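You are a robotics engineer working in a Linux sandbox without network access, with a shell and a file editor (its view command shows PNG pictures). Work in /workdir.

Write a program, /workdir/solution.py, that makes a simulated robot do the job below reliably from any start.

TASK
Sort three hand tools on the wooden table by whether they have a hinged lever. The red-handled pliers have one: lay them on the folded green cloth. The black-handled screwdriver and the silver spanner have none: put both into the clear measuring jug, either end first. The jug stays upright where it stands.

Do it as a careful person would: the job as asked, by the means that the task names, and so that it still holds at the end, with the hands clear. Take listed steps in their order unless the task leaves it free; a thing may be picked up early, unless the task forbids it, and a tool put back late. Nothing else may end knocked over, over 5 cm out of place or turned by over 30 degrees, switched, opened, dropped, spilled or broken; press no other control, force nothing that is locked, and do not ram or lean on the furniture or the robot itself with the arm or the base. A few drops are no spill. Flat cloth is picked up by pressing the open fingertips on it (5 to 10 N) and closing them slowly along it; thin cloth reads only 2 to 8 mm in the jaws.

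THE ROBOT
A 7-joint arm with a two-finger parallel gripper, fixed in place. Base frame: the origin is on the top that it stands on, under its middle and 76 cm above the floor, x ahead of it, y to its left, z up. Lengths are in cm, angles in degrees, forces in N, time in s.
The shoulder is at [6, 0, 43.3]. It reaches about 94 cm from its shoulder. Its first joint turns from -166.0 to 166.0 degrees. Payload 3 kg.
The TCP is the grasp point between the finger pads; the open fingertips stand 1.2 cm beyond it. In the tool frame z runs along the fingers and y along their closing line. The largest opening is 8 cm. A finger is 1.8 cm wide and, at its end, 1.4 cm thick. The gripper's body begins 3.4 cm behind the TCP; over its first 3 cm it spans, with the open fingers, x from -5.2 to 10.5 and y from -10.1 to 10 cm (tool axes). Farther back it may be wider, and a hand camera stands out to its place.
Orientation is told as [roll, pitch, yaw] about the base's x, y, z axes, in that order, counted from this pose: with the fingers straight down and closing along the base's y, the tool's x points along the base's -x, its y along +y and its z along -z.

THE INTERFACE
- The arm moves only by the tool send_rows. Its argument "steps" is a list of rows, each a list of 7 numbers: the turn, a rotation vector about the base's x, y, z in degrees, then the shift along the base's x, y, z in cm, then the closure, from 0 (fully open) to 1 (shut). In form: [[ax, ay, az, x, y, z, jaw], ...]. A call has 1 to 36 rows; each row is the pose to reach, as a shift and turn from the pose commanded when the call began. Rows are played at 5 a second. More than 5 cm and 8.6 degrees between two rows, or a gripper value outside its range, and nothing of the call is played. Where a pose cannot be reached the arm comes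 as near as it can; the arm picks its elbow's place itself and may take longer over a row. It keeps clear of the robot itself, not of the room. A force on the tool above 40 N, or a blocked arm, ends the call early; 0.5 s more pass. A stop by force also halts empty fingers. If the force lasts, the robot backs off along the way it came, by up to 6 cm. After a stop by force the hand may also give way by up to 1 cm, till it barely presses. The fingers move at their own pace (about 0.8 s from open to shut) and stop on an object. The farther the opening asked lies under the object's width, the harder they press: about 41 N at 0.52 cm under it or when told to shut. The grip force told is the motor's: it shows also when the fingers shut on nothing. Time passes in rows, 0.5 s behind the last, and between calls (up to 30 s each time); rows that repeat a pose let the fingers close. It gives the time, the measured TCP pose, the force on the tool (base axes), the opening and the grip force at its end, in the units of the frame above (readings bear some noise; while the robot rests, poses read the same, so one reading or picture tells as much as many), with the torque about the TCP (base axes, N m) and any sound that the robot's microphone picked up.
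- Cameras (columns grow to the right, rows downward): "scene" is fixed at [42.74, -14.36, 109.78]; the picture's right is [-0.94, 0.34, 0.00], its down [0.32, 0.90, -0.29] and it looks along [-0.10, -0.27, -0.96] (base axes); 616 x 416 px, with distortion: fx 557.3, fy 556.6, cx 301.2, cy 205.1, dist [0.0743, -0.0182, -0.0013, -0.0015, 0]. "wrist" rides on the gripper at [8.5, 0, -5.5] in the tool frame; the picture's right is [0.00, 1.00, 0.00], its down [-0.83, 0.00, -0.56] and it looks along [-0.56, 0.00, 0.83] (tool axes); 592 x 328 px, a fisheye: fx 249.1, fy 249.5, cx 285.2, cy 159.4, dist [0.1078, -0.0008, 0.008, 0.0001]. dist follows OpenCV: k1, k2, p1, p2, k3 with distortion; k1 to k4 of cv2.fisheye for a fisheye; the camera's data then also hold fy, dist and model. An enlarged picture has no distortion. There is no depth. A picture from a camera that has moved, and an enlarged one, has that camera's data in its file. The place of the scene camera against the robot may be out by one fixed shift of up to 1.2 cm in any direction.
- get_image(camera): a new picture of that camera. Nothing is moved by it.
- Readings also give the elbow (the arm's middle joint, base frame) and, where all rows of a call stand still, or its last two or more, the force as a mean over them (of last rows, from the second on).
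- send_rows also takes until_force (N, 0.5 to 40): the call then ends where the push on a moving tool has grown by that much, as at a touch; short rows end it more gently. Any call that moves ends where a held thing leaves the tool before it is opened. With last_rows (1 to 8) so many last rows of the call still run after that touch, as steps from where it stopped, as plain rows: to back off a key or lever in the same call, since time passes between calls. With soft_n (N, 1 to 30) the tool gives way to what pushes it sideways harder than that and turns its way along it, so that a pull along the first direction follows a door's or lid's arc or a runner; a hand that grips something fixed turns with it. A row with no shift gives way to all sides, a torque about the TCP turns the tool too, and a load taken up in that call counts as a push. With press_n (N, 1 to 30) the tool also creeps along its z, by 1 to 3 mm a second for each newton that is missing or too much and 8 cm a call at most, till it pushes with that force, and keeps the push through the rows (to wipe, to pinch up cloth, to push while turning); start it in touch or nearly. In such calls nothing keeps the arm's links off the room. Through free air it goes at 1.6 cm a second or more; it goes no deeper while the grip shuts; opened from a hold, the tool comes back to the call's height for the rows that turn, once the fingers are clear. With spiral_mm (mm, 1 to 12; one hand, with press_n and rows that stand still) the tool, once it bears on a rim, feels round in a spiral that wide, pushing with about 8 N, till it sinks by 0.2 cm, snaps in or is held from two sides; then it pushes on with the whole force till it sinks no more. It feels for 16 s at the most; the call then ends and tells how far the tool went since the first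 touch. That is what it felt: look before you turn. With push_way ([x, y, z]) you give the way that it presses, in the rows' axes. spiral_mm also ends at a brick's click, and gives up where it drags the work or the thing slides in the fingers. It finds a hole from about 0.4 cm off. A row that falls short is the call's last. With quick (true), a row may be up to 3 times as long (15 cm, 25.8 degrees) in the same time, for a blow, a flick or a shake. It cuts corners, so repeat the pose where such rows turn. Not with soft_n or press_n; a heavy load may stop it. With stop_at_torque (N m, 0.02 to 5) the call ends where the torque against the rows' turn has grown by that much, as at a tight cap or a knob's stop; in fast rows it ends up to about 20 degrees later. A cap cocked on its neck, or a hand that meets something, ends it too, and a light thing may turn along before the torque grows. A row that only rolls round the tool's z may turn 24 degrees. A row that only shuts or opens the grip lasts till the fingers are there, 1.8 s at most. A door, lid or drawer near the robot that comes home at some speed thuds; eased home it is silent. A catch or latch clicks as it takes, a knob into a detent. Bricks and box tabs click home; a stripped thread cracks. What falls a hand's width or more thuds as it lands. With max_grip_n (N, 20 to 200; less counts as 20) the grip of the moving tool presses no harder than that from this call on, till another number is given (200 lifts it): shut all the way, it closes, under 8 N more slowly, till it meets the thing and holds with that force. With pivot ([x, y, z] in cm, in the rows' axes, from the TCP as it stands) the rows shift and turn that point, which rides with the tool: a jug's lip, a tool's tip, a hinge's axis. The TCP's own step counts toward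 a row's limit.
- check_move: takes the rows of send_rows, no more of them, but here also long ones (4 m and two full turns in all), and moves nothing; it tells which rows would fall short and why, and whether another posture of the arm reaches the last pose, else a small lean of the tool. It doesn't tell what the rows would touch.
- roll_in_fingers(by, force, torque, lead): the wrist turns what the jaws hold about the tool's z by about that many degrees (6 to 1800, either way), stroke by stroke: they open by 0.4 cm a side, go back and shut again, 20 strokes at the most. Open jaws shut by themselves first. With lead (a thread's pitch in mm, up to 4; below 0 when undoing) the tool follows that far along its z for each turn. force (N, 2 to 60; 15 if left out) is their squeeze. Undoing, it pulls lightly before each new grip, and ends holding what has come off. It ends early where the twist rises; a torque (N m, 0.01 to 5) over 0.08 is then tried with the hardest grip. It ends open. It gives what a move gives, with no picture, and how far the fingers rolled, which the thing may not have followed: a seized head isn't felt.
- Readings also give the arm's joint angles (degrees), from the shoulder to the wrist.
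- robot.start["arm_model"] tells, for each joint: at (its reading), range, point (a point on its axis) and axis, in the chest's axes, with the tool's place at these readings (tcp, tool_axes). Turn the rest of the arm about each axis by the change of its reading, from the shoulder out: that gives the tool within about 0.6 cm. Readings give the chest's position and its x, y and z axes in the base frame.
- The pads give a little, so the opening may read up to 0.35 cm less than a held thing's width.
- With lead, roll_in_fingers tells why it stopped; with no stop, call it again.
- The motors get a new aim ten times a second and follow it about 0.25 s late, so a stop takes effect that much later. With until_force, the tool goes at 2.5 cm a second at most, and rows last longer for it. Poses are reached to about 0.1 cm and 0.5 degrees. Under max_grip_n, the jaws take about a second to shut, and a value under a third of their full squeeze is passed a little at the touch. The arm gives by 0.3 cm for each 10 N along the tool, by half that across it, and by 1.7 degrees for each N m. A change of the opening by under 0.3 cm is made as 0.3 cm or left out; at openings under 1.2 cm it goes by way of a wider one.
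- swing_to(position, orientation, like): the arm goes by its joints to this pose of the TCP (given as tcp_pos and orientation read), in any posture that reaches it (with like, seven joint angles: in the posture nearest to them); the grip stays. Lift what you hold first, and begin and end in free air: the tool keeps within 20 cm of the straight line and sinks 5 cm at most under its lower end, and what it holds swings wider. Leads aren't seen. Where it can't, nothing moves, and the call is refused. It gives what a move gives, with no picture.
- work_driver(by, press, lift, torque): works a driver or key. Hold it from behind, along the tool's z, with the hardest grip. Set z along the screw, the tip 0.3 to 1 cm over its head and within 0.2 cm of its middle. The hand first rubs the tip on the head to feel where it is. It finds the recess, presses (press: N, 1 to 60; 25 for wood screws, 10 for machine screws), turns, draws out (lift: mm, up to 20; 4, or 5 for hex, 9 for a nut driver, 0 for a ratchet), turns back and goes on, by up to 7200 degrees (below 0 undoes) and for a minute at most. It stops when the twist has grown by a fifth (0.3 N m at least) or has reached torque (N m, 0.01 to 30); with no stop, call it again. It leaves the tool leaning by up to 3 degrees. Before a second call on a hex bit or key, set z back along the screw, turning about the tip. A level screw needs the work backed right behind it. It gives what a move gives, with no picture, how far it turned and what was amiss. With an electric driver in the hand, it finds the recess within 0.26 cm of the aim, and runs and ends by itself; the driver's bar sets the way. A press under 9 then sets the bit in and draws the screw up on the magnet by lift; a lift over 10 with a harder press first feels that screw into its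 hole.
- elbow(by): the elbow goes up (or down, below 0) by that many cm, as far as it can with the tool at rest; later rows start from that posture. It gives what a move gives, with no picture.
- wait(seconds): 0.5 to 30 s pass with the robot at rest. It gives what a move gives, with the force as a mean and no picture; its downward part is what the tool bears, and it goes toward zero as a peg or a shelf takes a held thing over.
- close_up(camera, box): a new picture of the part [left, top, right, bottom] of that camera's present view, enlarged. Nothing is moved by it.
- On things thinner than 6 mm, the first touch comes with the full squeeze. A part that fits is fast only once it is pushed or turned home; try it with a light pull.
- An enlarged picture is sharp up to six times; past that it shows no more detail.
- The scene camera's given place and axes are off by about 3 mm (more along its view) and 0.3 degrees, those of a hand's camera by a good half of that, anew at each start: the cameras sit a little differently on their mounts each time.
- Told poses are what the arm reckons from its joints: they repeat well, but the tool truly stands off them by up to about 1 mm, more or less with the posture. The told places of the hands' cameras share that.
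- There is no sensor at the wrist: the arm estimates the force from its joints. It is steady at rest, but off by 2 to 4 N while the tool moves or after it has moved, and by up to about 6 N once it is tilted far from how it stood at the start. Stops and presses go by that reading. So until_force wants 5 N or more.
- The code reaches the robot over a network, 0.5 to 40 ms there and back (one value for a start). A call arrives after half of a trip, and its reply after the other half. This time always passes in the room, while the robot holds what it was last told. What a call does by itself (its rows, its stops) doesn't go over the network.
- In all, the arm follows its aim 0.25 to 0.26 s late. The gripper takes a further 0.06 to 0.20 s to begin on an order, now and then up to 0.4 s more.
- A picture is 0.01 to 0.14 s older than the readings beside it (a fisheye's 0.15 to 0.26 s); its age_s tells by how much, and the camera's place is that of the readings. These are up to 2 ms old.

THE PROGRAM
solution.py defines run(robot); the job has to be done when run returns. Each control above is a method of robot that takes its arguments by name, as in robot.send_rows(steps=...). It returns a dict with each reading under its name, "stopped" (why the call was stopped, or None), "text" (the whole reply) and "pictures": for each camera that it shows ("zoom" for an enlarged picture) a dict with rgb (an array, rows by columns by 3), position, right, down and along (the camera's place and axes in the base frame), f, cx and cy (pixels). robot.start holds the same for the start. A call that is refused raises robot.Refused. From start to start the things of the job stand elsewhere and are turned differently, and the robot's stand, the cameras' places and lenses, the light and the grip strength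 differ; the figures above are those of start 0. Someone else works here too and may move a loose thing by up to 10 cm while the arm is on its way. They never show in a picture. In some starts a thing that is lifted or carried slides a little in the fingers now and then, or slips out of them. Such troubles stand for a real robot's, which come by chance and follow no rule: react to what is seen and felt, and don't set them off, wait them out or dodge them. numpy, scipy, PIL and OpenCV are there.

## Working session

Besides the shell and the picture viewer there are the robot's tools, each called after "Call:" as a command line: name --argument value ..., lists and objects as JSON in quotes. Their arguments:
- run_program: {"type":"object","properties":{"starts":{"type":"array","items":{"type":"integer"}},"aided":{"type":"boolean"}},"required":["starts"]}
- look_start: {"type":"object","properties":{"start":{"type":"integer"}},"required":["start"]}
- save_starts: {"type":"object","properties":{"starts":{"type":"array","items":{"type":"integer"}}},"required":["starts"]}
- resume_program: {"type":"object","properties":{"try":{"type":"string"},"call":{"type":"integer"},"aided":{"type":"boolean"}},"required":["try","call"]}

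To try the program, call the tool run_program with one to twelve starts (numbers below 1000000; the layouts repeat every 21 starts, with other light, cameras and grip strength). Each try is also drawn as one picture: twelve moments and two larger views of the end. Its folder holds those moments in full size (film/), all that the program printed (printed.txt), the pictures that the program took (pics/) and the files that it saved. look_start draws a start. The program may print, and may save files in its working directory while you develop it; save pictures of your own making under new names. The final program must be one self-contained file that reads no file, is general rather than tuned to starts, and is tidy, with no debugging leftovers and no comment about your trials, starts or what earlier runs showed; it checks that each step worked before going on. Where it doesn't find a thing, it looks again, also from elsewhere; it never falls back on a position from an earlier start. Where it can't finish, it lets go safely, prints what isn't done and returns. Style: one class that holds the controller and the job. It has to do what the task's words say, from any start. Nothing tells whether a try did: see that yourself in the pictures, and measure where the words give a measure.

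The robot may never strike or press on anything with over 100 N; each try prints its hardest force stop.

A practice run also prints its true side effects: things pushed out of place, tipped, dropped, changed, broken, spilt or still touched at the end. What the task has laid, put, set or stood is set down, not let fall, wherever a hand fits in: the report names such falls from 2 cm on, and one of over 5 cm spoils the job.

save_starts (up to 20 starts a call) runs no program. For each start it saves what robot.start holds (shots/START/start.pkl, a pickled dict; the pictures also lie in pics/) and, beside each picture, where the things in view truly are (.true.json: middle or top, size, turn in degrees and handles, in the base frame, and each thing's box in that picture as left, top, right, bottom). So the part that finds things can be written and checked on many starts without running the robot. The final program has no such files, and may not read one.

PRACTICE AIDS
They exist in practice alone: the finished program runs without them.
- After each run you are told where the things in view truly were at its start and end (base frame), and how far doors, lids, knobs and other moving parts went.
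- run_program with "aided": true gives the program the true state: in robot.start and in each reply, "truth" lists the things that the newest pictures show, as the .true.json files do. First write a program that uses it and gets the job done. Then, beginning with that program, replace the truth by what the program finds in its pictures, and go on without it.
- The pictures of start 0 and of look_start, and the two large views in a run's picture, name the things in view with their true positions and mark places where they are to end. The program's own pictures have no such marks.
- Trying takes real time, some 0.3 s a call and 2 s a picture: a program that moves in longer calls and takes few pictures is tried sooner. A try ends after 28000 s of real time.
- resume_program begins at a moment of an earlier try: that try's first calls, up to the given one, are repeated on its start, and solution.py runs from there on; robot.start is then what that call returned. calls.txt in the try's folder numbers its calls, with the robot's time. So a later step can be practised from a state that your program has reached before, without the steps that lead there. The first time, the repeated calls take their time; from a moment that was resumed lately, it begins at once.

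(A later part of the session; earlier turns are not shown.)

Call:
run_program --starts '[105,107,108,109,112,114,118,121,125,120]' --aided true

```text
start 105: the program ran to its end; ended at 285 s after 206 calls; force stops 0; side effects: none; picture: runs/029_start105/film.png
truly, at the start (base frame, cm): pliers middle [30.1, -43.0, 0.8], turned -11.0 degrees; folded cleaning cloth middle [19.1, -17.8, 1.0], turned 117.0 degrees; cross-head screwdriver middle [42.8, -30.7, 1.4], turned 68.0 degrees; measuring jug middle [51.9, -56.3, 7.3], turned 136.0 degrees; spanner middle [59.8, -33.5, 0.4], turned 10.0 degrees; bagged ball bearing middle [48.2, -10.6, 0.5], turned -6.0 degrees; bagged ball bearing middle [46.4, -8.8, 0.5], turned -25.0 degrees; bagged ball bearing middle [48.7, -7.7, 0.5], turned -45.0 degrees; track link middle [36.5, -7.1, 1.4], turned to -0.0 degrees (shut 0.0, open 50.0); zip bag of bearings middle [50.3, -7.6, 0.4]; track link middle [39.1, -4.8, 1.4], turned to 0.0 degrees (shut 0.0, open 50.0)
truly, at the end (base frame, cm): pliers middle [18.7, -19.5, 2.8], turned -1.0 degrees; folded cleaning cloth middle [19.1, -17.8, 1.0], turned 117.0 degrees; cross-head screwdriver middle [53.9, -59.3, 8.7], turned -165.0 degrees; measuring jug middle [51.9, -56.4, 7.3], turned 136.0 degrees; spanner middle [56.0, -56.9, 8.6], turned -164.0 degrees; ball bearing middle [68.5, -39.7, 0.8], turned -45.0 degrees; yellow parts tray middle [72.1, -41.0, 1.1], turned -45.0 degrees; ball bearing middle [73.7, -44.5, 0.8], turned -45.0 degrees; ball bearing middle [73.8, -39.9, 0.8], turned -45.0 degrees
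truly, parts that move: track link turns from 0 (shut) to 50 (open) degrees: -0 at the start, -0 to -0 on the way, -0 at the end; track link turns from 0 (shut) to 50 (open) degrees: 0 at the start, 0 to 0 on the way, 0 at the end; track link turns from 0 (shut) to 50 (open) degrees: -0 at the start, -0 to -0 on the way, -0 at the end; track link turns from 0 (shut) to 50 (open) degrees: -0 at the start, -0 to -0 on the way, -0 at the end; track link turns from 0 (shut) to 50 (open) degrees: -0 at the start, -0 to -0 on the way, -0 at the end; track link turns from 0 (shut) to 50 (open) degrees: -0 at the start, -0 to -0 on the way, -0 at the end; track link turns from 0 (shut) to 50 (open) degrees: 0 at the start, 0 to 0 on the way, 0 at the end; track link turns from 0 (shut) to 50 (open) degrees: 0 at the start, 0 to 0 on the way, 0 at the end
  285 end ['pliers', 'screwdriver', 'spanner'] real 314

start 107: the program ran to its end; ended at 403 s after 287 calls; force stops 0; side effects: none; picture: runs/029_start107/film.png
truly, at the start (base frame, cm): pliers middle [55.5, 19.9, 0.8], turned -69.0 degrees; folded cleaning cloth middle [31.4, -0.7, 1.0], turned -122.0 degrees; cross-head screwdriver middle [66.7, 51.7, 1.4], turned 84.0 degrees; measuring jug middle [79.8, 2.8, 7.3], turned 175.0 degrees; spanner middle [56.2, -4.1, 0.4], turned -8.0 degrees
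truly, at the end (base frame, cm): pliers middle [31.5, -0.1, 2.8], turned -165.0 degrees; folded cleaning cloth middle [31.5, -0.7, 1.0], turned -121.0 degrees; cross-head screwdriver middle [78.9, 2.2, 8.9], turned -73.0 degrees; measuring jug middle [79.8, 2.8, 7.3], turned 175.0 degrees; spanner middle [80.0, 5.3, 8.6], turned -54.0 degrees; ball bearing middle [76.5, 20.4, 0.8], turned 0.0 degrees; yellow parts tray middle [80.0, 22.0, 1.1], turned 0.0 degrees; ball bearing middle [83.6, 20.6, 0.8], turned 0.0 degrees; ball bearing middle [80.4, 24.0, 0.8], turned 0.0 degrees; pan-head screw middle [92.5, 19.5, 0.9], turned 8.0 degrees
truly, parts that move: track link turns from 0 (shut) to 50 (open) degrees: -0 at the start, -0 to -0 on the way, -0 at the end; track link turns from 0 (shut) to 50 (open) degrees: -0 at the start, -0 to -0 on the way, -0 at the end; track link turns from 0 (shut) to 50 (open) degrees: -0 at the start, -0 to -0 on the way, -0 at the end; track link turns from 0 (shut) to 50 (open) degrees: 0 at the start, 0 to 0 on the way, 0 at the end; track link turns from 0 (shut) to 50 (open) degrees: -0 at the start, -0 to -0 on the way, -0 at the end; track link turns from 0 (shut) to 50 (open) degrees: 0 at the start, 0 to 0 on the way, 0 at the end; track link turns from 0 (shut) to 50 (open) degrees: 0 at the start, 0 to 0 on the way, 0 at the end; track link turns from 0 (shut) to 50 (open) degrees: 0 at the start, 0 to 0 on the way, 0 at the end
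233 Starting this step afresh: the spanner slipped out of the fingers.
  403 end ['pliers', 'screwdriver', 'spanner'] real 444

start 108: the program ran to its end; ended at 336 s after 243 calls; force stops 0; side effects: none; picture: runs/029_start108/film.png
truly, at the start (base frame, cm): pliers middle [44.5, -44.8, 0.8], turned -139.0 degrees; folded cleaning cloth middle [32.4, -33.6, 1.0], turned -32.0 degrees; cross-head screwdriver middle [69.1, -27.1, 1.4], turned 56.0 degrees; measuring jug middle [57.6, -61.8, 7.3], turned -99.0 degrees; spanner middle [54.8, -45.4, 0.4], turned -132.0 degrees
truly, at the end (base frame, cm): pliers middle [33.4, -33.2, 2.8], turned 148.0 degrees; folded cleaning cloth middle [32.4, -33.7, 1.0], turned -32.0 degrees; cross-head screwdriver middle [57.7, -60.5, 8.5], turned 59.0 degrees; measuring jug middle [57.6, -61.8, 7.3], turned -99.0 degrees; spanner middle [59.8, -62.5, 8.6], turned 109.0 degrees; ball bearing middle [72.1, -43.2, 0.8], turned -45.0 degrees; yellow parts tray middle [75.7, -44.5, 1.1], turned -45.0 degrees; ball bearing middle [77.2, -48.1, 0.8], turned -45.0 degrees; ball bearing middle [77.4, -43.4, 0.8], turned -45.0 degrees
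truly, parts that move: filter basket catch turns from 90 (shut) to 0 (open) degrees: 0 at the start, 0 to 0 on the way, 0 at the end; filter basket lid turns from 0 (shut) to 120 (open) degrees: 10.8 at the start, 10.8 to 10.8 on the way, 10.8 at the end; front right wheel turns from 0 (shut) to 360 (open) degrees: -0 at the start, -0 to -0 on the way, -0 at the end; front right guide roller turns from 0 (shut) to 360 (open) degrees: -0 at the start, -0 to -0 on the way, -0 at the end; track link turns from 0 (shut) to 50 (open) degrees: 0 at the start, 0 to 0 on the way, 0 at the end; track link turns from 0 (shut) to 50 (open) degrees: 0 at the start, 0 to 0 on the way, 0 at the end; track link turns from 0 (shut) to 50 (open) degrees: 0 at the start, 0 to 0 on the way, -0 at the end; track link turns from 0 (shut) to 50 (open) degrees: -0 at the start, -0 to -0 on the way, -0 at the end
165 Starting this step afresh: the spanner slipped out of the fingers.
  336 end ['pliers', 'screwdriver', 'spanner'] real 370

start 109: the program ran to its end; ended at 358 s after 262 calls; force stops 0; side effects: none; picture: runs/029_start109/film.png
truly, at the start (base frame, cm): pliers middle [39.0, -29.5, 0.8], turned 31.0 degrees; folded cleaning cloth middle [23.5, -20.5, 1.0], turned 55.0 degrees; cross-head screwdriver middle [81.9, -13.5, 1.4], turned 35.0 degrees; measuring jug middle [71.5, -64.0, 7.3], turned -66.0 degrees; spanner middle [43.4, -54.2, 0.4], turned -160.0 degrees
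truly, at the end (base frame, cm): pliers middle [22.8, -20.7, 2.8], turned -84.0 degrees; folded cleaning cloth middle [23.5, -20.5, 1.0], turned 55.0 degrees; cross-head screwdriver middle [70.6, -63.3, 8.5], turned 129.0 degrees; measuring jug middle [71.5, -64.0, 7.3], turned -66.0 degrees; spanner middle [70.1, -65.5, 8.6], turned 78.0 degrees; ball bearing middle [72.1, -43.2, 0.8], turned -45.0 degrees; yellow parts tray middle [75.7, -44.5, 1.1], turned -45.0 degrees; ball bearing middle [77.2, -48.1, 0.8], turned -45.0 degrees; ball bearing middle [77.4, -43.4, 0.8], turned -45.0 degrees; pan-head screw middle [82.8, -55.1, 0.9], turned -37.0 degrees; pan-head screw middle [86.1, -52.0, 0.9], turned -55.0 degrees; spare wheel middle [84.9, -37.5, 0.9], turned -45.0 degrees; red parts tray middle [86.6, -55.5, 1.1], turned -45.0 degrees
truly, parts that move: track link turns from 0 (shut) to 50 (open) degrees: -0 at the start, -0 to -0 on the way, -0 at the end; track link turns from 0 (shut) to 50 (open) degrees: -0 at the start, -0 to -0 on the way, -0 at the end; track link turns from 0 (shut) to 50 (open) degrees: -0 at the start, -0 to -0 on the way, -0 at the end; track link turns from 0 (shut) to 50 (open) degrees: -0 at the start, -0 to -0 on the way, -0 at the end; track link turns from 0 (shut) to 50 (open) degrees: 0 at the start, 0 to 0 on the way, 0 at the end; track link turns from 0 (shut) to 50 (open) degrees: 0 at the start, 0 to 0 on the way, 0 at the end; track link turns from 0 (shut) to 50 (open) degrees: -0 at the start, -0 to -0 on the way, -0 at the end; track link turns from 0 (shut) to 50 (open) degrees: 0 at the start, 0 to 0 on the way, 0 at the end
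  358 end ['pliers', 'screwdriver', 'spanner'] real 375

start 112: the program ran to its end; ended at 642 s after 470 calls; force stops 0; side effects: none; picture: runs/029_start112/film.png
truly, at the start (base frame, cm): pliers middle [42.4, 53.6, 0.8], turned 140.0 degrees; folded cleaning cloth middle [25.5, 33.6, 1.0], turned -125.0 degrees; cross-head screwdriver middle [20.2, 71.3, 1.4], turned -19.0 degrees; measuring jug middle [68.8, 62.4, 7.3], turned -104.0 degrees; spanner middle [42.3, 43.7, 0.4], turned 130.0 degrees
truly, at the end (base frame, cm): pliers middle [26.0, 34.0, 2.8], turned 95.0 degrees; folded cleaning cloth middle [25.5, 33.6, 1.0], turned -125.0 degrees; cross-head screwdriver middle [69.1, 63.5, 8.5], turned 114.0 degrees; measuring jug middle [69.4, 62.6, 7.3], turned -98.0 degrees; spanner middle [71.4, 62.0, 8.5], turned 127.0 degrees; ball bearing middle [44.6, 73.7, 0.8], turned 45.0 degrees; ball bearing middle [39.7, 68.5, 0.8], turned 45.0 degrees; yellow parts tray middle [41.0, 72.1, 1.1], turned 45.0 degrees; pan-head screw middle [51.6, 79.2, 0.9], turned 53.0 degrees; ball bearing middle [39.9, 73.8, 0.8], turned 45.0 degrees
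truly, parts that move: track link turns from 0 (shut) to 50 (open) degrees: -0 at the start, -0 to -0 on the way, -0 at the end; track link turns from 0 (shut) to 50 (open) degrees: -0 at the start, -0 to -0 on the way, -0 at the end; track link turns from 0 (shut) to 50 (open) degrees: 0 at the start, 0 to 0 on the way, 0 at the end; track link turns from 0 (shut) to 50 (open) degrees: -0 at the start, -0 to -0 on the way, -0 at the end; track link turns from 0 (shut) to 50 (open) degrees: 0 at the start, 0 to 0 on the way, 0 at the end; track link turns from 0 (shut) to 50 (open) degrees: 0 at the start, 0 to 0 on the way, 0 at the end; track link turns from 0 (shut) to 50 (open) degrees: 0 at the start, 0 to 0 on the way, 0 at the end; filter basket lid turns from 0 (shut) to 120 (open) degrees: 10.8 at the start, 10.8 to 10.8 on the way, 10.8 at the end
210 Starting this step afresh: the fingers did not get the spanner.
321 Starting this step afresh: the spanner slipped out of the fingers.
  642 end ['pliers', 'screwdriver', 'spanner'] real 629

start 114: the program ran to its end; ended at 390 s after 263 calls; force stops 0; side effects: none; picture: runs/029_start114/film.png
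truly, at the start (base frame, cm): pliers middle [69.0, 9.0, 0.8], turned -163.0 degrees; folded cleaning cloth middle [29.2, -4.5, 1.0], turned -103.0 degrees; cross-head screwdriver middle [53.5, 15.1, 1.4], turned 90.0 degrees; measuring jug middle [99.1, 2.6, 7.3], turned 0.0 degrees; spanner middle [80.8, -7.9, 0.4], turned -1.0 degrees
truly, at the end (base frame, cm): pliers middle [30.4, -3.2, 2.8], turned -55.0 degrees; folded cleaning cloth middle [29.2, -4.5, 1.0], turned -103.0 degrees; cross-head screwdriver middle [97.6, 3.4, 8.5], turned -159.0 degrees; measuring jug middle [99.0, 2.7, 7.3], turned 0.0 degrees; spanner middle [99.9, 1.4, 8.5], turned -180.0 degrees; ball bearing middle [81.5, 20.4, 0.8], turned 0.0 degrees; ball bearing middle [88.6, 20.6, 0.8], turned 0.0 degrees; yellow parts tray middle [85.0, 22.0, 1.1], turned 0.0 degrees; ball bearing middle [85.4, 24.0, 0.8], turned 0.0 degrees; pan-head screw middle [97.5, 19.5, 0.9], turned 8.0 degrees; pan-head screw middle [97.7, 24.1, 0.9], turned -10.0 degrees
truly, parts that move: track link turns from 0 (shut) to 50 (open) degrees: -0 at the start, -0 to -0 on the way, -0 at the end; track link turns from 0 (shut) to 50 (open) degrees: -0 at the start, -0 to -0 on the way, -0 at the end; track link turns from 0 (shut) to 50 (open) degrees: -0 at the start, -0 to -0 on the way, -0 at the end; filter basket lid turns from 0 (shut) to 120 (open) degrees: 10.8 at the start, 10.8 to 10.8 on the way, 10.8 at the end; track link turns from 0 (shut) to 50 (open) degrees: 0 at the start, 0 to 0 on the way, 0 at the end; track link turns from 0 (shut) to 50 (open) degrees: 0 at the start, 0 to 0 on the way, 0 at the end; filter basket catch turns from 90 (shut) to 0 (open) degrees: 0 at the start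, 0 to 0 on the way, 0 at the end; track link turns from 0 (shut) to 50 (open) degrees: 0 at the start, 0 to 0 on the way, 0 at the end
122 Starting this step afresh: the pliers slipped out of the fingers.
221 Starting this step afresh: the spanner slipped out of the fingers.
  390 end ['pliers', 'screwdriver', 'spanner'] real 411

start 118: the program ran to its end; ended at 333 s after 239 calls; force stops 0; side effects: none; picture: runs/029_start118/film.png
truly, at the start (base frame, cm): pliers middle [40.0, 40.2, 0.8], turned -61.0 degrees; folded cleaning cloth middle [25.6, 19.9, 1.0], turned 107.0 degrees; cross-head screwdriver middle [29.9, 62.1, 1.4], turned 98.0 degrees; measuring jug middle [58.5, 57.3, 7.3], turned -139.0 degrees; spanner middle [62.4, 41.7, 0.4], turned 61.0 degrees
truly, at the end (base frame, cm): pliers middle [25.1, 20.8, 2.8], turned -117.0 degrees; folded cleaning cloth middle [25.6, 19.9, 1.0], turned 107.0 degrees; cross-head screwdriver middle [61.0, 59.5, 8.7], turned -59.0 degrees; measuring jug middle [58.4, 57.3, 7.3], turned -139.0 degrees; spanner middle [58.3, 61.1, 8.6], turned -54.0 degrees; ball bearing middle [46.8, 68.5, 0.8], turned 45.0 degrees; yellow parts tray middle [48.1, 72.1, 1.1], turned 45.0 degrees; ball bearing middle [47.0, 73.8, 0.8], turned 45.0 degrees; ball bearing middle [51.6, 73.7, 0.8], turned 45.0 degrees
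truly, parts that move: track link turns from 0 (shut) to 50 (open) degrees: -0 at the start, -0 to -0 on the way, -0 at the end; track link turns from 0 (shut) to 50 (open) degrees: -0 at the start, -0 to -0 on the way, -0 at the end; track link turns from 0 (shut) to 50 (open) degrees: -0 at the start, -0 to -0 on the way, -0 at the end; track link turns from 0 (shut) to 50 (open) degrees: -0 at the start, -0 to -0 on the way, -0 at the end; track link turns from 0 (shut) to 50 (open) degrees: 0 at the start, 0 to 0 on the way, 0 at the end; track link turns from 0 (shut) to 50 (open) degrees: -0 at the start, -0 to -0 on the way, -0 at the end; track link turns from 0 (shut) to 50 (open) degrees: 0 at the start, 0 to 0 on the way, 0 at the end; track link turns from 0 (shut) to 50 (open) degrees: 0 at the start, 0 to 0 on the way, 0 at the end
166 Starting this step afresh: the fingers did not get the spanner.
  333 end ['pliers', 'screwdriver', 'spanner'] real 359

start 121: the program ran to its end; ended at 459 s after 319 calls; force stops 0; side effects: none; picture: runs/029_start121/film.png
truly, at the start (base frame, cm): pliers middle [74.2, -20.4, 0.8], turned 87.0 degrees; folded cleaning cloth middle [79.2, -43.7, 1.0], turned 32.0 degrees; cross-head screwdriver middle [61.8, -18.5, 1.4], turned -103.0 degrees; measuring jug middle [82.9, 27.9, 7.3], turned -142.0 degrees; spanner middle [91.8, -8.6, 0.4], turned -169.0 degrees; filter basket catch middle [29.1, -22.8, 16.1], turned to 0.0 degrees (shut 90.0, open 0.0); filter basket lid middle [29.8, -31.5, 16.5], turned to 10.8 degrees (shut 0.0, open 120.0)
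truly, at the end (base frame, cm): pliers middle [76.0, -44.7, 2.8], turned -46.0 degrees; folded cleaning cloth middle [79.2, -43.7, 1.0], turned 32.0 degrees; cross-head screwdriver middle [86.2, 28.0, 8.6], turned -125.0 degrees; measuring jug middle [82.9, 27.9, 7.3], turned -142.0 degrees; spanner middle [86.3, 30.6, 8.2], turned -133.0 degrees; nail brush middle [64.0, 30.0, 1.7], turned 170.0 degrees; sponge middle [64.0, 39.5, 1.6]; pan-head screw middle [64.9, 18.5, 0.9], turned 76.0 degrees; pan-head screw middle [61.4, 18.7, 0.9], turned 110.0 degrees; torch middle [51.5, 36.5, 2.2], turned 94.0 degrees; grease tub middle [62.0, 50.0, 1.7], turned 90.0 degrees; red parts tray middle [63.0, 15.5, 1.1], turned 90.0 degrees; pan-head screw middle [65.5, 12.5, 0.9], turned 98.0 degrees; pan-head screw middle [60.9, 12.7, 0.9], turned 80.0 degrees; small o-ring middle [50.5, 26.2, 0.2], turned 90.0 degrees
truly, parts that move: filter basket catch turns from 90 (shut) to 0 (open) degrees: 0 at the start, 0 to 0 on the way, 0 at the end; filter basket lid turns from 0 (shut) to 120 (open) degrees: 10.8 at the start, 10.8 to 10.8 on the way, 10.8 at the end; track link turns from 0 (shut) to 50 (open) degrees: -0 at the start, -0 to -0 on the way, -0 at the end; track link turns from 0 (shut) to 50 (open) degrees: -0 at the start, -0 to -0 on the way, -0 at the end; track link turns from 0 (shut) to 50 (open) degrees: 0 at the start, 0 to 0 on the way, 0 at the end; track link turns from 0 (shut) to 50 (open) degrees: -0 at the start, -0 to -0 on the way, -0 at the end; track link turns from 0 (shut) to 50 (open) degrees: 0 at the start, 0 to 0 on the way, 0 at the end; track link turns from 0 (shut) to 50 (open) degrees: 0 at the start, 0 to 0 on the way, 0 at the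 end
119 Starting this step afresh: the fingers did not get the pliers.
156 Starting this step afresh: the pliers slipped out of the fingers.
314 Starting this step afresh: the spanner slipped out of the fingers.
  459 end ['pliers', 'screwdriver', 'spanner'] real 487

start 125: the program ran to its end; ended at 538 s after 373 calls; force stops 0; side effects: none; picture: runs/029_start125/film.png
truly, at the start (base frame, cm): pliers middle [86.1, -24.6, 0.8], turned -93.0 degrees; folded cleaning cloth middle [67.1, -52.1, 1.0], turned -178.0 degrees; cross-head screwdriver middle [44.0, -27.3, 1.4], turned 12.0 degrees; measuring jug middle [71.4, 24.4, 7.3], turned 13.0 degrees; spanner middle [65.1, 3.1, 0.4], turned -87.0 degrees; filter basket lid middle [19.8, -31.6, 16.5], turned to 10.8 degrees (shut 0.0, open 120.0); filter basket catch middle [19.1, -22.8, 16.1], turned to 0.0 degrees (shut 90.0, open 0.0); filter basket middle [20.0, -31.3, 7.9], turned 90.0 degrees; front right wheel middle [24.8, -46.6, 7.5], turned to -0.0 degrees (shut 0.0, open 360.0); hood safety button middle [14.6, -53.6, 15.1], slid to -0.0 (shut 0.0, open 0.3); dead leaf middle [26.7, -27.2, 1.1], turned 75.0 degrees; dead leaf middle [23.3, -27.2, 1.1], turned 102.0 degrees; dead leaf middle [26.5, -34.0, 1.1], turned 110.0 degrees; dead leaf middle [23.0, -33.7, 1.1], turned 80.0 degrees; rear right wheel middle [12.2, -46.6, 7.5], turned to -0.0 degrees (shut 0.0, open 360.0); dead leaf middle [14.5, -28.4, 1.1], turned 40.0 degrees
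truly, at the end (base frame, cm): pliers middle [66.2, -52.2, 2.8], turned -44.0 degrees; folded cleaning cloth middle [67.1, -52.1, 1.0], turned -178.0 degrees; cross-head screwdriver middle [71.3, 25.3, 8.7], turned -58.0 degrees; measuring jug middle [71.4, 24.4, 7.3], turned 13.0 degrees; spanner middle [68.7, 26.4, 8.5], turned -55.0 degrees; track link middle [56.3, -52.3, 1.4], turned to -0.0 degrees (shut 0.0, open 50.0); track link middle [54.2, -49.1, 1.4], turned to -0.0 degrees (shut 0.0, open 50.0); track link middle [56.6, -56.3, 1.4], turned to -0.0 degrees (shut 0.0, open 50.0); track link middle [50.8, -48.9, 1.4], turned to 0.0 degrees (shut 0.0, open 50.0); track link middle [56.4, -60.4, 1.4], turned to -0.0 degrees (shut 0.0, open 50.0); track link middle [48.9, -52.1, 1.4], turned to 0.0 degrees (shut 0.0, open 50.0); track link middle [47.1, -50.6, 1.4], turned to 0.0 degrees (shut 0.0, open 50.0); track link middle [56.4, -64.6, 1.4], turned to -0.0 degrees (shut 0.0, open 50.0); track link middle [48.7, -56.1, 1.4], turned to 0.0 degrees (shut 0.0, open 50.0); bagged ball bearing middle [48.5, -40.9, 0.5], turned 110.0 degrees; track link middle [47.4, -54.8, 1.4], turned to 0.0 degrees (shut 0.0, open 50.0)
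truly, parts that move: filter basket lid turns from 0 (shut) to 120 (open) degrees: 10.8 at the start, 10.8 to 10.8 on the way, 10.8 at the end; filter basket catch turns from 90 (shut) to 0 (open) degrees: 0 at the start, 0 to 0 on the way, 0 at the end; front right wheel turns from 0 (shut) to 360 (open) degrees: -0 at the start, -0 to -0 on the way, -0 at the end; hood safety button slides from 0 (shut) to 3 (open) mm: -0 at the start, -0 to -0 on the way, -0 at the end; rear right wheel turns from 0 (shut) to 360 (open) degrees: -0 at the start, -0 to -0 on the way, -0 at the end; track link turns from 0 (shut) to 50 (open) degrees: -0 at the start, -0 to -0 on the way, -0 at the end; track link turns from 0 (shut) to 50 (open) degrees: -0 at the start, -0 to -0 on the way, -0 at the end; track link turns from 0 (shut) to 50 (open) degrees: -0 at the start, -0 to -0 on the way, -0 at the end
426 Starting this step afresh: the cloth did not show where it was seen before.
  538 end ['pliers', 'screwdriver', 'spanner'] real 548

start 120: the program ran to its end; ended at 520 s after 357 calls; force stops 0; side effects: none; picture: runs/029_start120/film.png
truly, at the start (base frame, cm): pliers middle [34.5, 47.7, 0.8], turned 118.0 degrees; folded cleaning cloth middle [18.8, 14.0, 1.0], turned -140.0 degrees; cross-head screwdriver middle [20.4, 82.5, 1.4], turned -56.0 degrees; measuring jug middle [58.3, 71.1, 7.3], turned 49.0 degrees; spanner middle [62.6, 50.3, 0.4], turned 41.0 degrees
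truly, at the end (base frame, cm): pliers middle [18.8, 13.4, 2.8], turned -6.0 degrees; folded cleaning cloth middle [18.8, 14.0, 1.0], turned -140.0 degrees; cross-head screwdriver middle [57.5, 69.6, 8.5], turned 154.0 degrees; measuring jug middle [58.2, 71.1, 7.3], turned 49.0 degrees; spanner middle [58.0, 72.9, 8.6], turned -101.0 degrees; ball bearing middle [46.8, 75.6, 0.8], turned 45.0 degrees; yellow parts tray middle [48.1, 79.2, 1.1], turned 45.0 degrees; ball bearing middle [47.0, 80.9, 0.8], turned 45.0 degrees; ball bearing middle [51.6, 80.7, 0.8], turned 45.0 degrees
truly, parts that move: track link turns from 0 (shut) to 50 (open) degrees: -0 at the start, -0 to -0 on the way, -0 at the end; track link turns from 0 (shut) to 50 (open) degrees: -0 at the start, -0 to -0 on the way, -0 at the end; track link turns from 0 (shut) to 50 (open) degrees: -0 at the start, -0 to -0 on the way, -0 at the end; track link turns from 0 (shut) to 50 (open) degrees: -0 at the start, -0 to -0 on the way, -0 at the end; track link turns from 0 (shut) to 50 (open) degrees: -0 at the start, -0 to -0 on the way, -0 at the end; track link turns from 0 (shut) to 50 (open) degrees: 0 at the start, 0 to 0 on the way, 0 at the end; filter basket lid turns from 0 (shut) to 120 (open) degrees: 10.8 at the start, 10.8 to 10.8 on the way, 10.8 at the end; filter basket catch turns from 90 (shut) to 0 (open) degrees: 0 at the start, 0 to 0 on the way, 0 at the end
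119 Starting this step afresh: the fingers did not get the pliers.
402 Starting this step afresh: the jug did not show where it was seen before.
  520 end ['pliers', 'screwdriver', 'spanner'] real 550
```

```bash
cd /workdir; ls dev dev/src; wc -l dev/src/*.py; cat dev/build.sh; cat dev/p_dev.py
```

```text
dev:
build.sh
common.py
e1.py
ed.py
lg.sh
load.py
m0.png
m12.png
m18.png
m6.png
montage.py
p_collect.py
p_dev.py
p_grip.py
p_ik.py
p_reach.py
probe_lib.py
solution_019.py
src
src_old
src_v2
t_al.py
t_all.py
t_arm.py
t_arm2.py
t_cal.py
t_close.py
t_conf.py
t_crop.py
t_dbg.py
t_det.py
t_det0.py
t_detw.py
t_fing.py
t_handle.py
t_hold.py
t_ik.py
t_jm.py
t_jug.py
t_lay.py
t_lean.py
t_lean2.py
t_map.py
t_plan.py
t_rest.py
t_room.py
t_scan.py
t_shape.py
t_show.py
t_sp.py
t_stereo.py
t_tone.py
t_tone2.py
t_v.py
t_why.py
t_wood.py
v.png
v2.png

dev/src:
10_head.py
20_vision.py
25_detect.py
30_class.py
40_plan.py
50_job.py
  215 dev/src/10_head.py
  100 dev/src/20_vision.py
  249 dev/src/25_detect.py
  470 dev/src/30_class.py
  209 dev/src/40_plan.py
  387 dev/src/50_job.py
 1630 total
#!/bin/bash
cd /workdir; cat dev/src/*.py "$@" > solution.py; python3 -m py_compile solution.py && wc -l solution.py; rm -rf __pycache__


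def run(robot):
    import pickle, traceback, warnings, time, builtins
    warnings.simplefilter('ignore')
    NAMES={'pliers':'pliers','folded cleaning cloth':'cloth','cross-head screwdriver':'screwdriver','measuring jug':'jug','spanner':'spanner'}
    LOG=[];TR={};lines=[];LIMIT=1200
    class Abort(Exception): pass
    def tp(n,t):
        c=np.array(t['centre']);u=heading(t['yaw'])[:2];v=np.array([-u[1],u[0]])
        return np.r_[c[:2]+{'jug':-1.4*u,'pliers':.8*v}.get(n,0),t['yaw']]
    def say(*a): lines.append(f'{s.reading.get("time_s",0):5.0f} '+' '.join(str(x) for x in a))
    def err(self,name,view):
        T=LOG[view['id']]['T']
        if name in T and name in self.things and 'yaw' in T[name]:
            t=tp(name,T[name]);d=self.things[name]-t;return np.r_[((d*[1,1,0])@turn(UP,t[2]))[:2],0 if name=='jug' else wrap(d[2],90 if name=='cloth' else 360)].round(2)
        return ''
    def pr(*a): say('PRINT',*a);builtins.print(round(s.reading.get('time_s',0)),*a)
    globals()['print']=pr
    po=polish;SC=[0]
    def po2(*a,**k):
        r=po(*a,**k)
        if k: SC[0]=round(float(r[1]),2)
        return r
    ca=candidates;CS=[0]
    def ca2(*a):
        r=ca(*a);CS[0]=round(float(r[0][0]),2) if r else 0;return r
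    globals().update(polish=po2,candidates=ca2)
    lt=standing_tool
    def lt2(views,name,jug):
        view=views[0];r=lt(views,name,jug);T=LOG[view['id']]['T']
        say('  leaning',name,'#%d'%view['id'],round(float(r[0]),2),'top',(r[1]+jug*[1,1,0]).round(1),'true',T.get(name,{}).get('centre'));return r
    globals()['standing_tool']=lt2
    class Dev(ToolSorter):
        def picture(self,camera):
            if time.time()-t0>LIMIT: raise Abort
            v=super().picture(camera)
            T={NAMES[t['name']]:t for t in self.last.get('truth',[]) if t['name'] in NAMES}
            for n,t in T.items():
                if n in TR and n not in self.touched and np.linalg.norm(np.subtract(t['centre'],TR[n]['centre']))>.4: say('  TRUTH moved',n,TR[n]['centre'],TR[n].get('yaw'),'->',t['centre'],t.get('yaw'))
                if not(self.held and self.held.name==n): self.touched.discard(n)
            TR.update(T)
            if self.held and self.held.name in T:
                p,R=self.measured_pose();h=self.held
                say('  inhand',h.name,'#%d'%len(LOG),(((np.array(T[h.name]['centre'])-p)@R-h.position)@h.axes-[0,-.8*(h.name=='pliers'),SIZES[h.name][2]/2]).round(1),'gap',self.reading['finger_gap'])
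            v['id']=len(LOG);LOG.append(dict(cal=1,view={k:x for k,x in v.items() if k not in('colour','tone')},camera=camera,T=T,gap=self.reading['finger_gap'],pose=self.measured_pose(),held=self.held and tuple(self.held),things=dict(self.things),handle=self.handle_yaw,t=self.reading.get('time_s'),stack=[f.name for f in traceback.extract_stack()[-9:-1] if f.name!='g'],q=self.joints))
            return v
        def spot(self,name,view,*a,**k):
            old=self.things.get(name);r=super().spot(name,view,*a,**k)
            if not k and 'confirm' not in [f.name for f in traceback.extract_stack()[-3:]] or r and not is_near(self.things[name],old,1.5,400): say('  spot',name,'#%d'%view['id'],r,CS[0],err(self,name,view))
            return r
        def confirm(self,name,view):
            r=super().confirm(name,view);say('  confirm',name,'#%d'%view['id'],r,SC[0],CS[0],err(self,name,view));return r
        def moved_things(self,names):
            r=super().moved_things(names)
            for n in r: say('  SCAN moved',n,'#%d'%(len(LOG)-1),self.things[n].round(),self.alarms[-1].round())
            return r
        def glide(self,p,a,then=()):
            q=self.joints;r=super().glide(p,a,then)
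            if not r: say('  GLIDE failed',q.round(),'to',p.round(),[f.name for f in traceback.extract_stack()[-5:-1] if f.name!='g'],self.chk[:110])
            return r
        def playable(self,*a):
            self.chk='-';return super().playable(*a)
        def follow(self,*a,**k):
            if self.held: self.touched.add(self.held.name)
            r=super().follow(*a,**k)
            if not r: say('  FOLLOW short',(self.reading['stopped'] or '')[:60],self.position.round(1),'goal',np.reshape(a[0],(-1,3))[-1].round(1),'F',self.reading['ft_force'],[f.name for f in traceback.extract_stack()[-4:-1] if f.name!='g'])
            return r
        def set_opening(self,o):
            g=super().set_opening(o);say('  open',round(o,1),(self.reading['stopped'] or '')[:20],'gap',g,self.position.round(1),'tilt',round(np.degrees(np.arccos(min(1,-self.axes[2,2])))),'q',self.joints.round());return g
        def release(self):
            n=super().release();say('  release',n,self.things[n].round(1),'z',self.position[2].round(1));return n
    def wrapm(n):
        f=getattr(ToolSorter,n)
        def g(self,*a,**k):
            h0=self.held;r=f(self,*a,**k)
            x=len(r) if isinstance(r,list) else r
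            if n=='lower': x=np.round(r,2)
            if n=='check_hold': x='same' if self.held is h0 or np.allclose(self.held.axes,h0.axes) and np.allclose(self.held.position,h0.position) else ((self.held.position-h0.position).round(1),round(np.degrees(Rotation.from_matrix(self.held.axes@h0.axes.T).magnitude())))
            if n=='straighten_arm': x=self.joints.round()
            if n=='plan' and r: x=(x,round(float(r[0][1].cost),1))
            if n=='survey' and a[0]=='jug': x=(x,self.handle_yaw,TR.get('jug',{}).get('yaw'))
            if n not in('hover_over','park') or not r: say(n,*[y for y in a if isinstance(y,str)],'->',x)
            return r
        setattr(Dev,n,g)
    for n in ('survey','plan','straighten_arm','hover_over','park','in_place','check_hold','slide','lower'):
        if hasattr(ToolSorter,n): wrapm(n)
    class R:
        def __getattr__(_,k):
            f=getattr(robot,k)
            if k in('get_image','close_up'):
                def g(**kw): s.last=f(**kw);return s.last
                return g
            if k=='check_move':
                def g(**kw):
                    try: r=f(**kw)
                    except robot.Refused as e: s.chk='REF '+str(e);raise
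                    s.chk=r['text'];return r
                return g
            return f
    resumed=len(robot.start.get('pictures',{}))<2
    if resumed: robot.start['pictures']={c:robot.get_image(camera=c)['pictures'][c] for c in('scene','wrist')}
    s=Dev(R());s.touched=set();s.chk='';t0=time.time();np.set_printoptions(suppress=True,linewidth=200)
    try: s.run()
    except Abort: say('ABORT')
    except Exception: say(traceback.format_exc());builtins.print(traceback.format_exc()[-500:])
    say('end',sorted(s.done));builtins.print(lines[-1],'real',round(time.time()-t0))
    open('dev.txt','w').write('\n'.join(lines)+'\n');pickle.dump(LOG,open('log.pkl','wb'))
```

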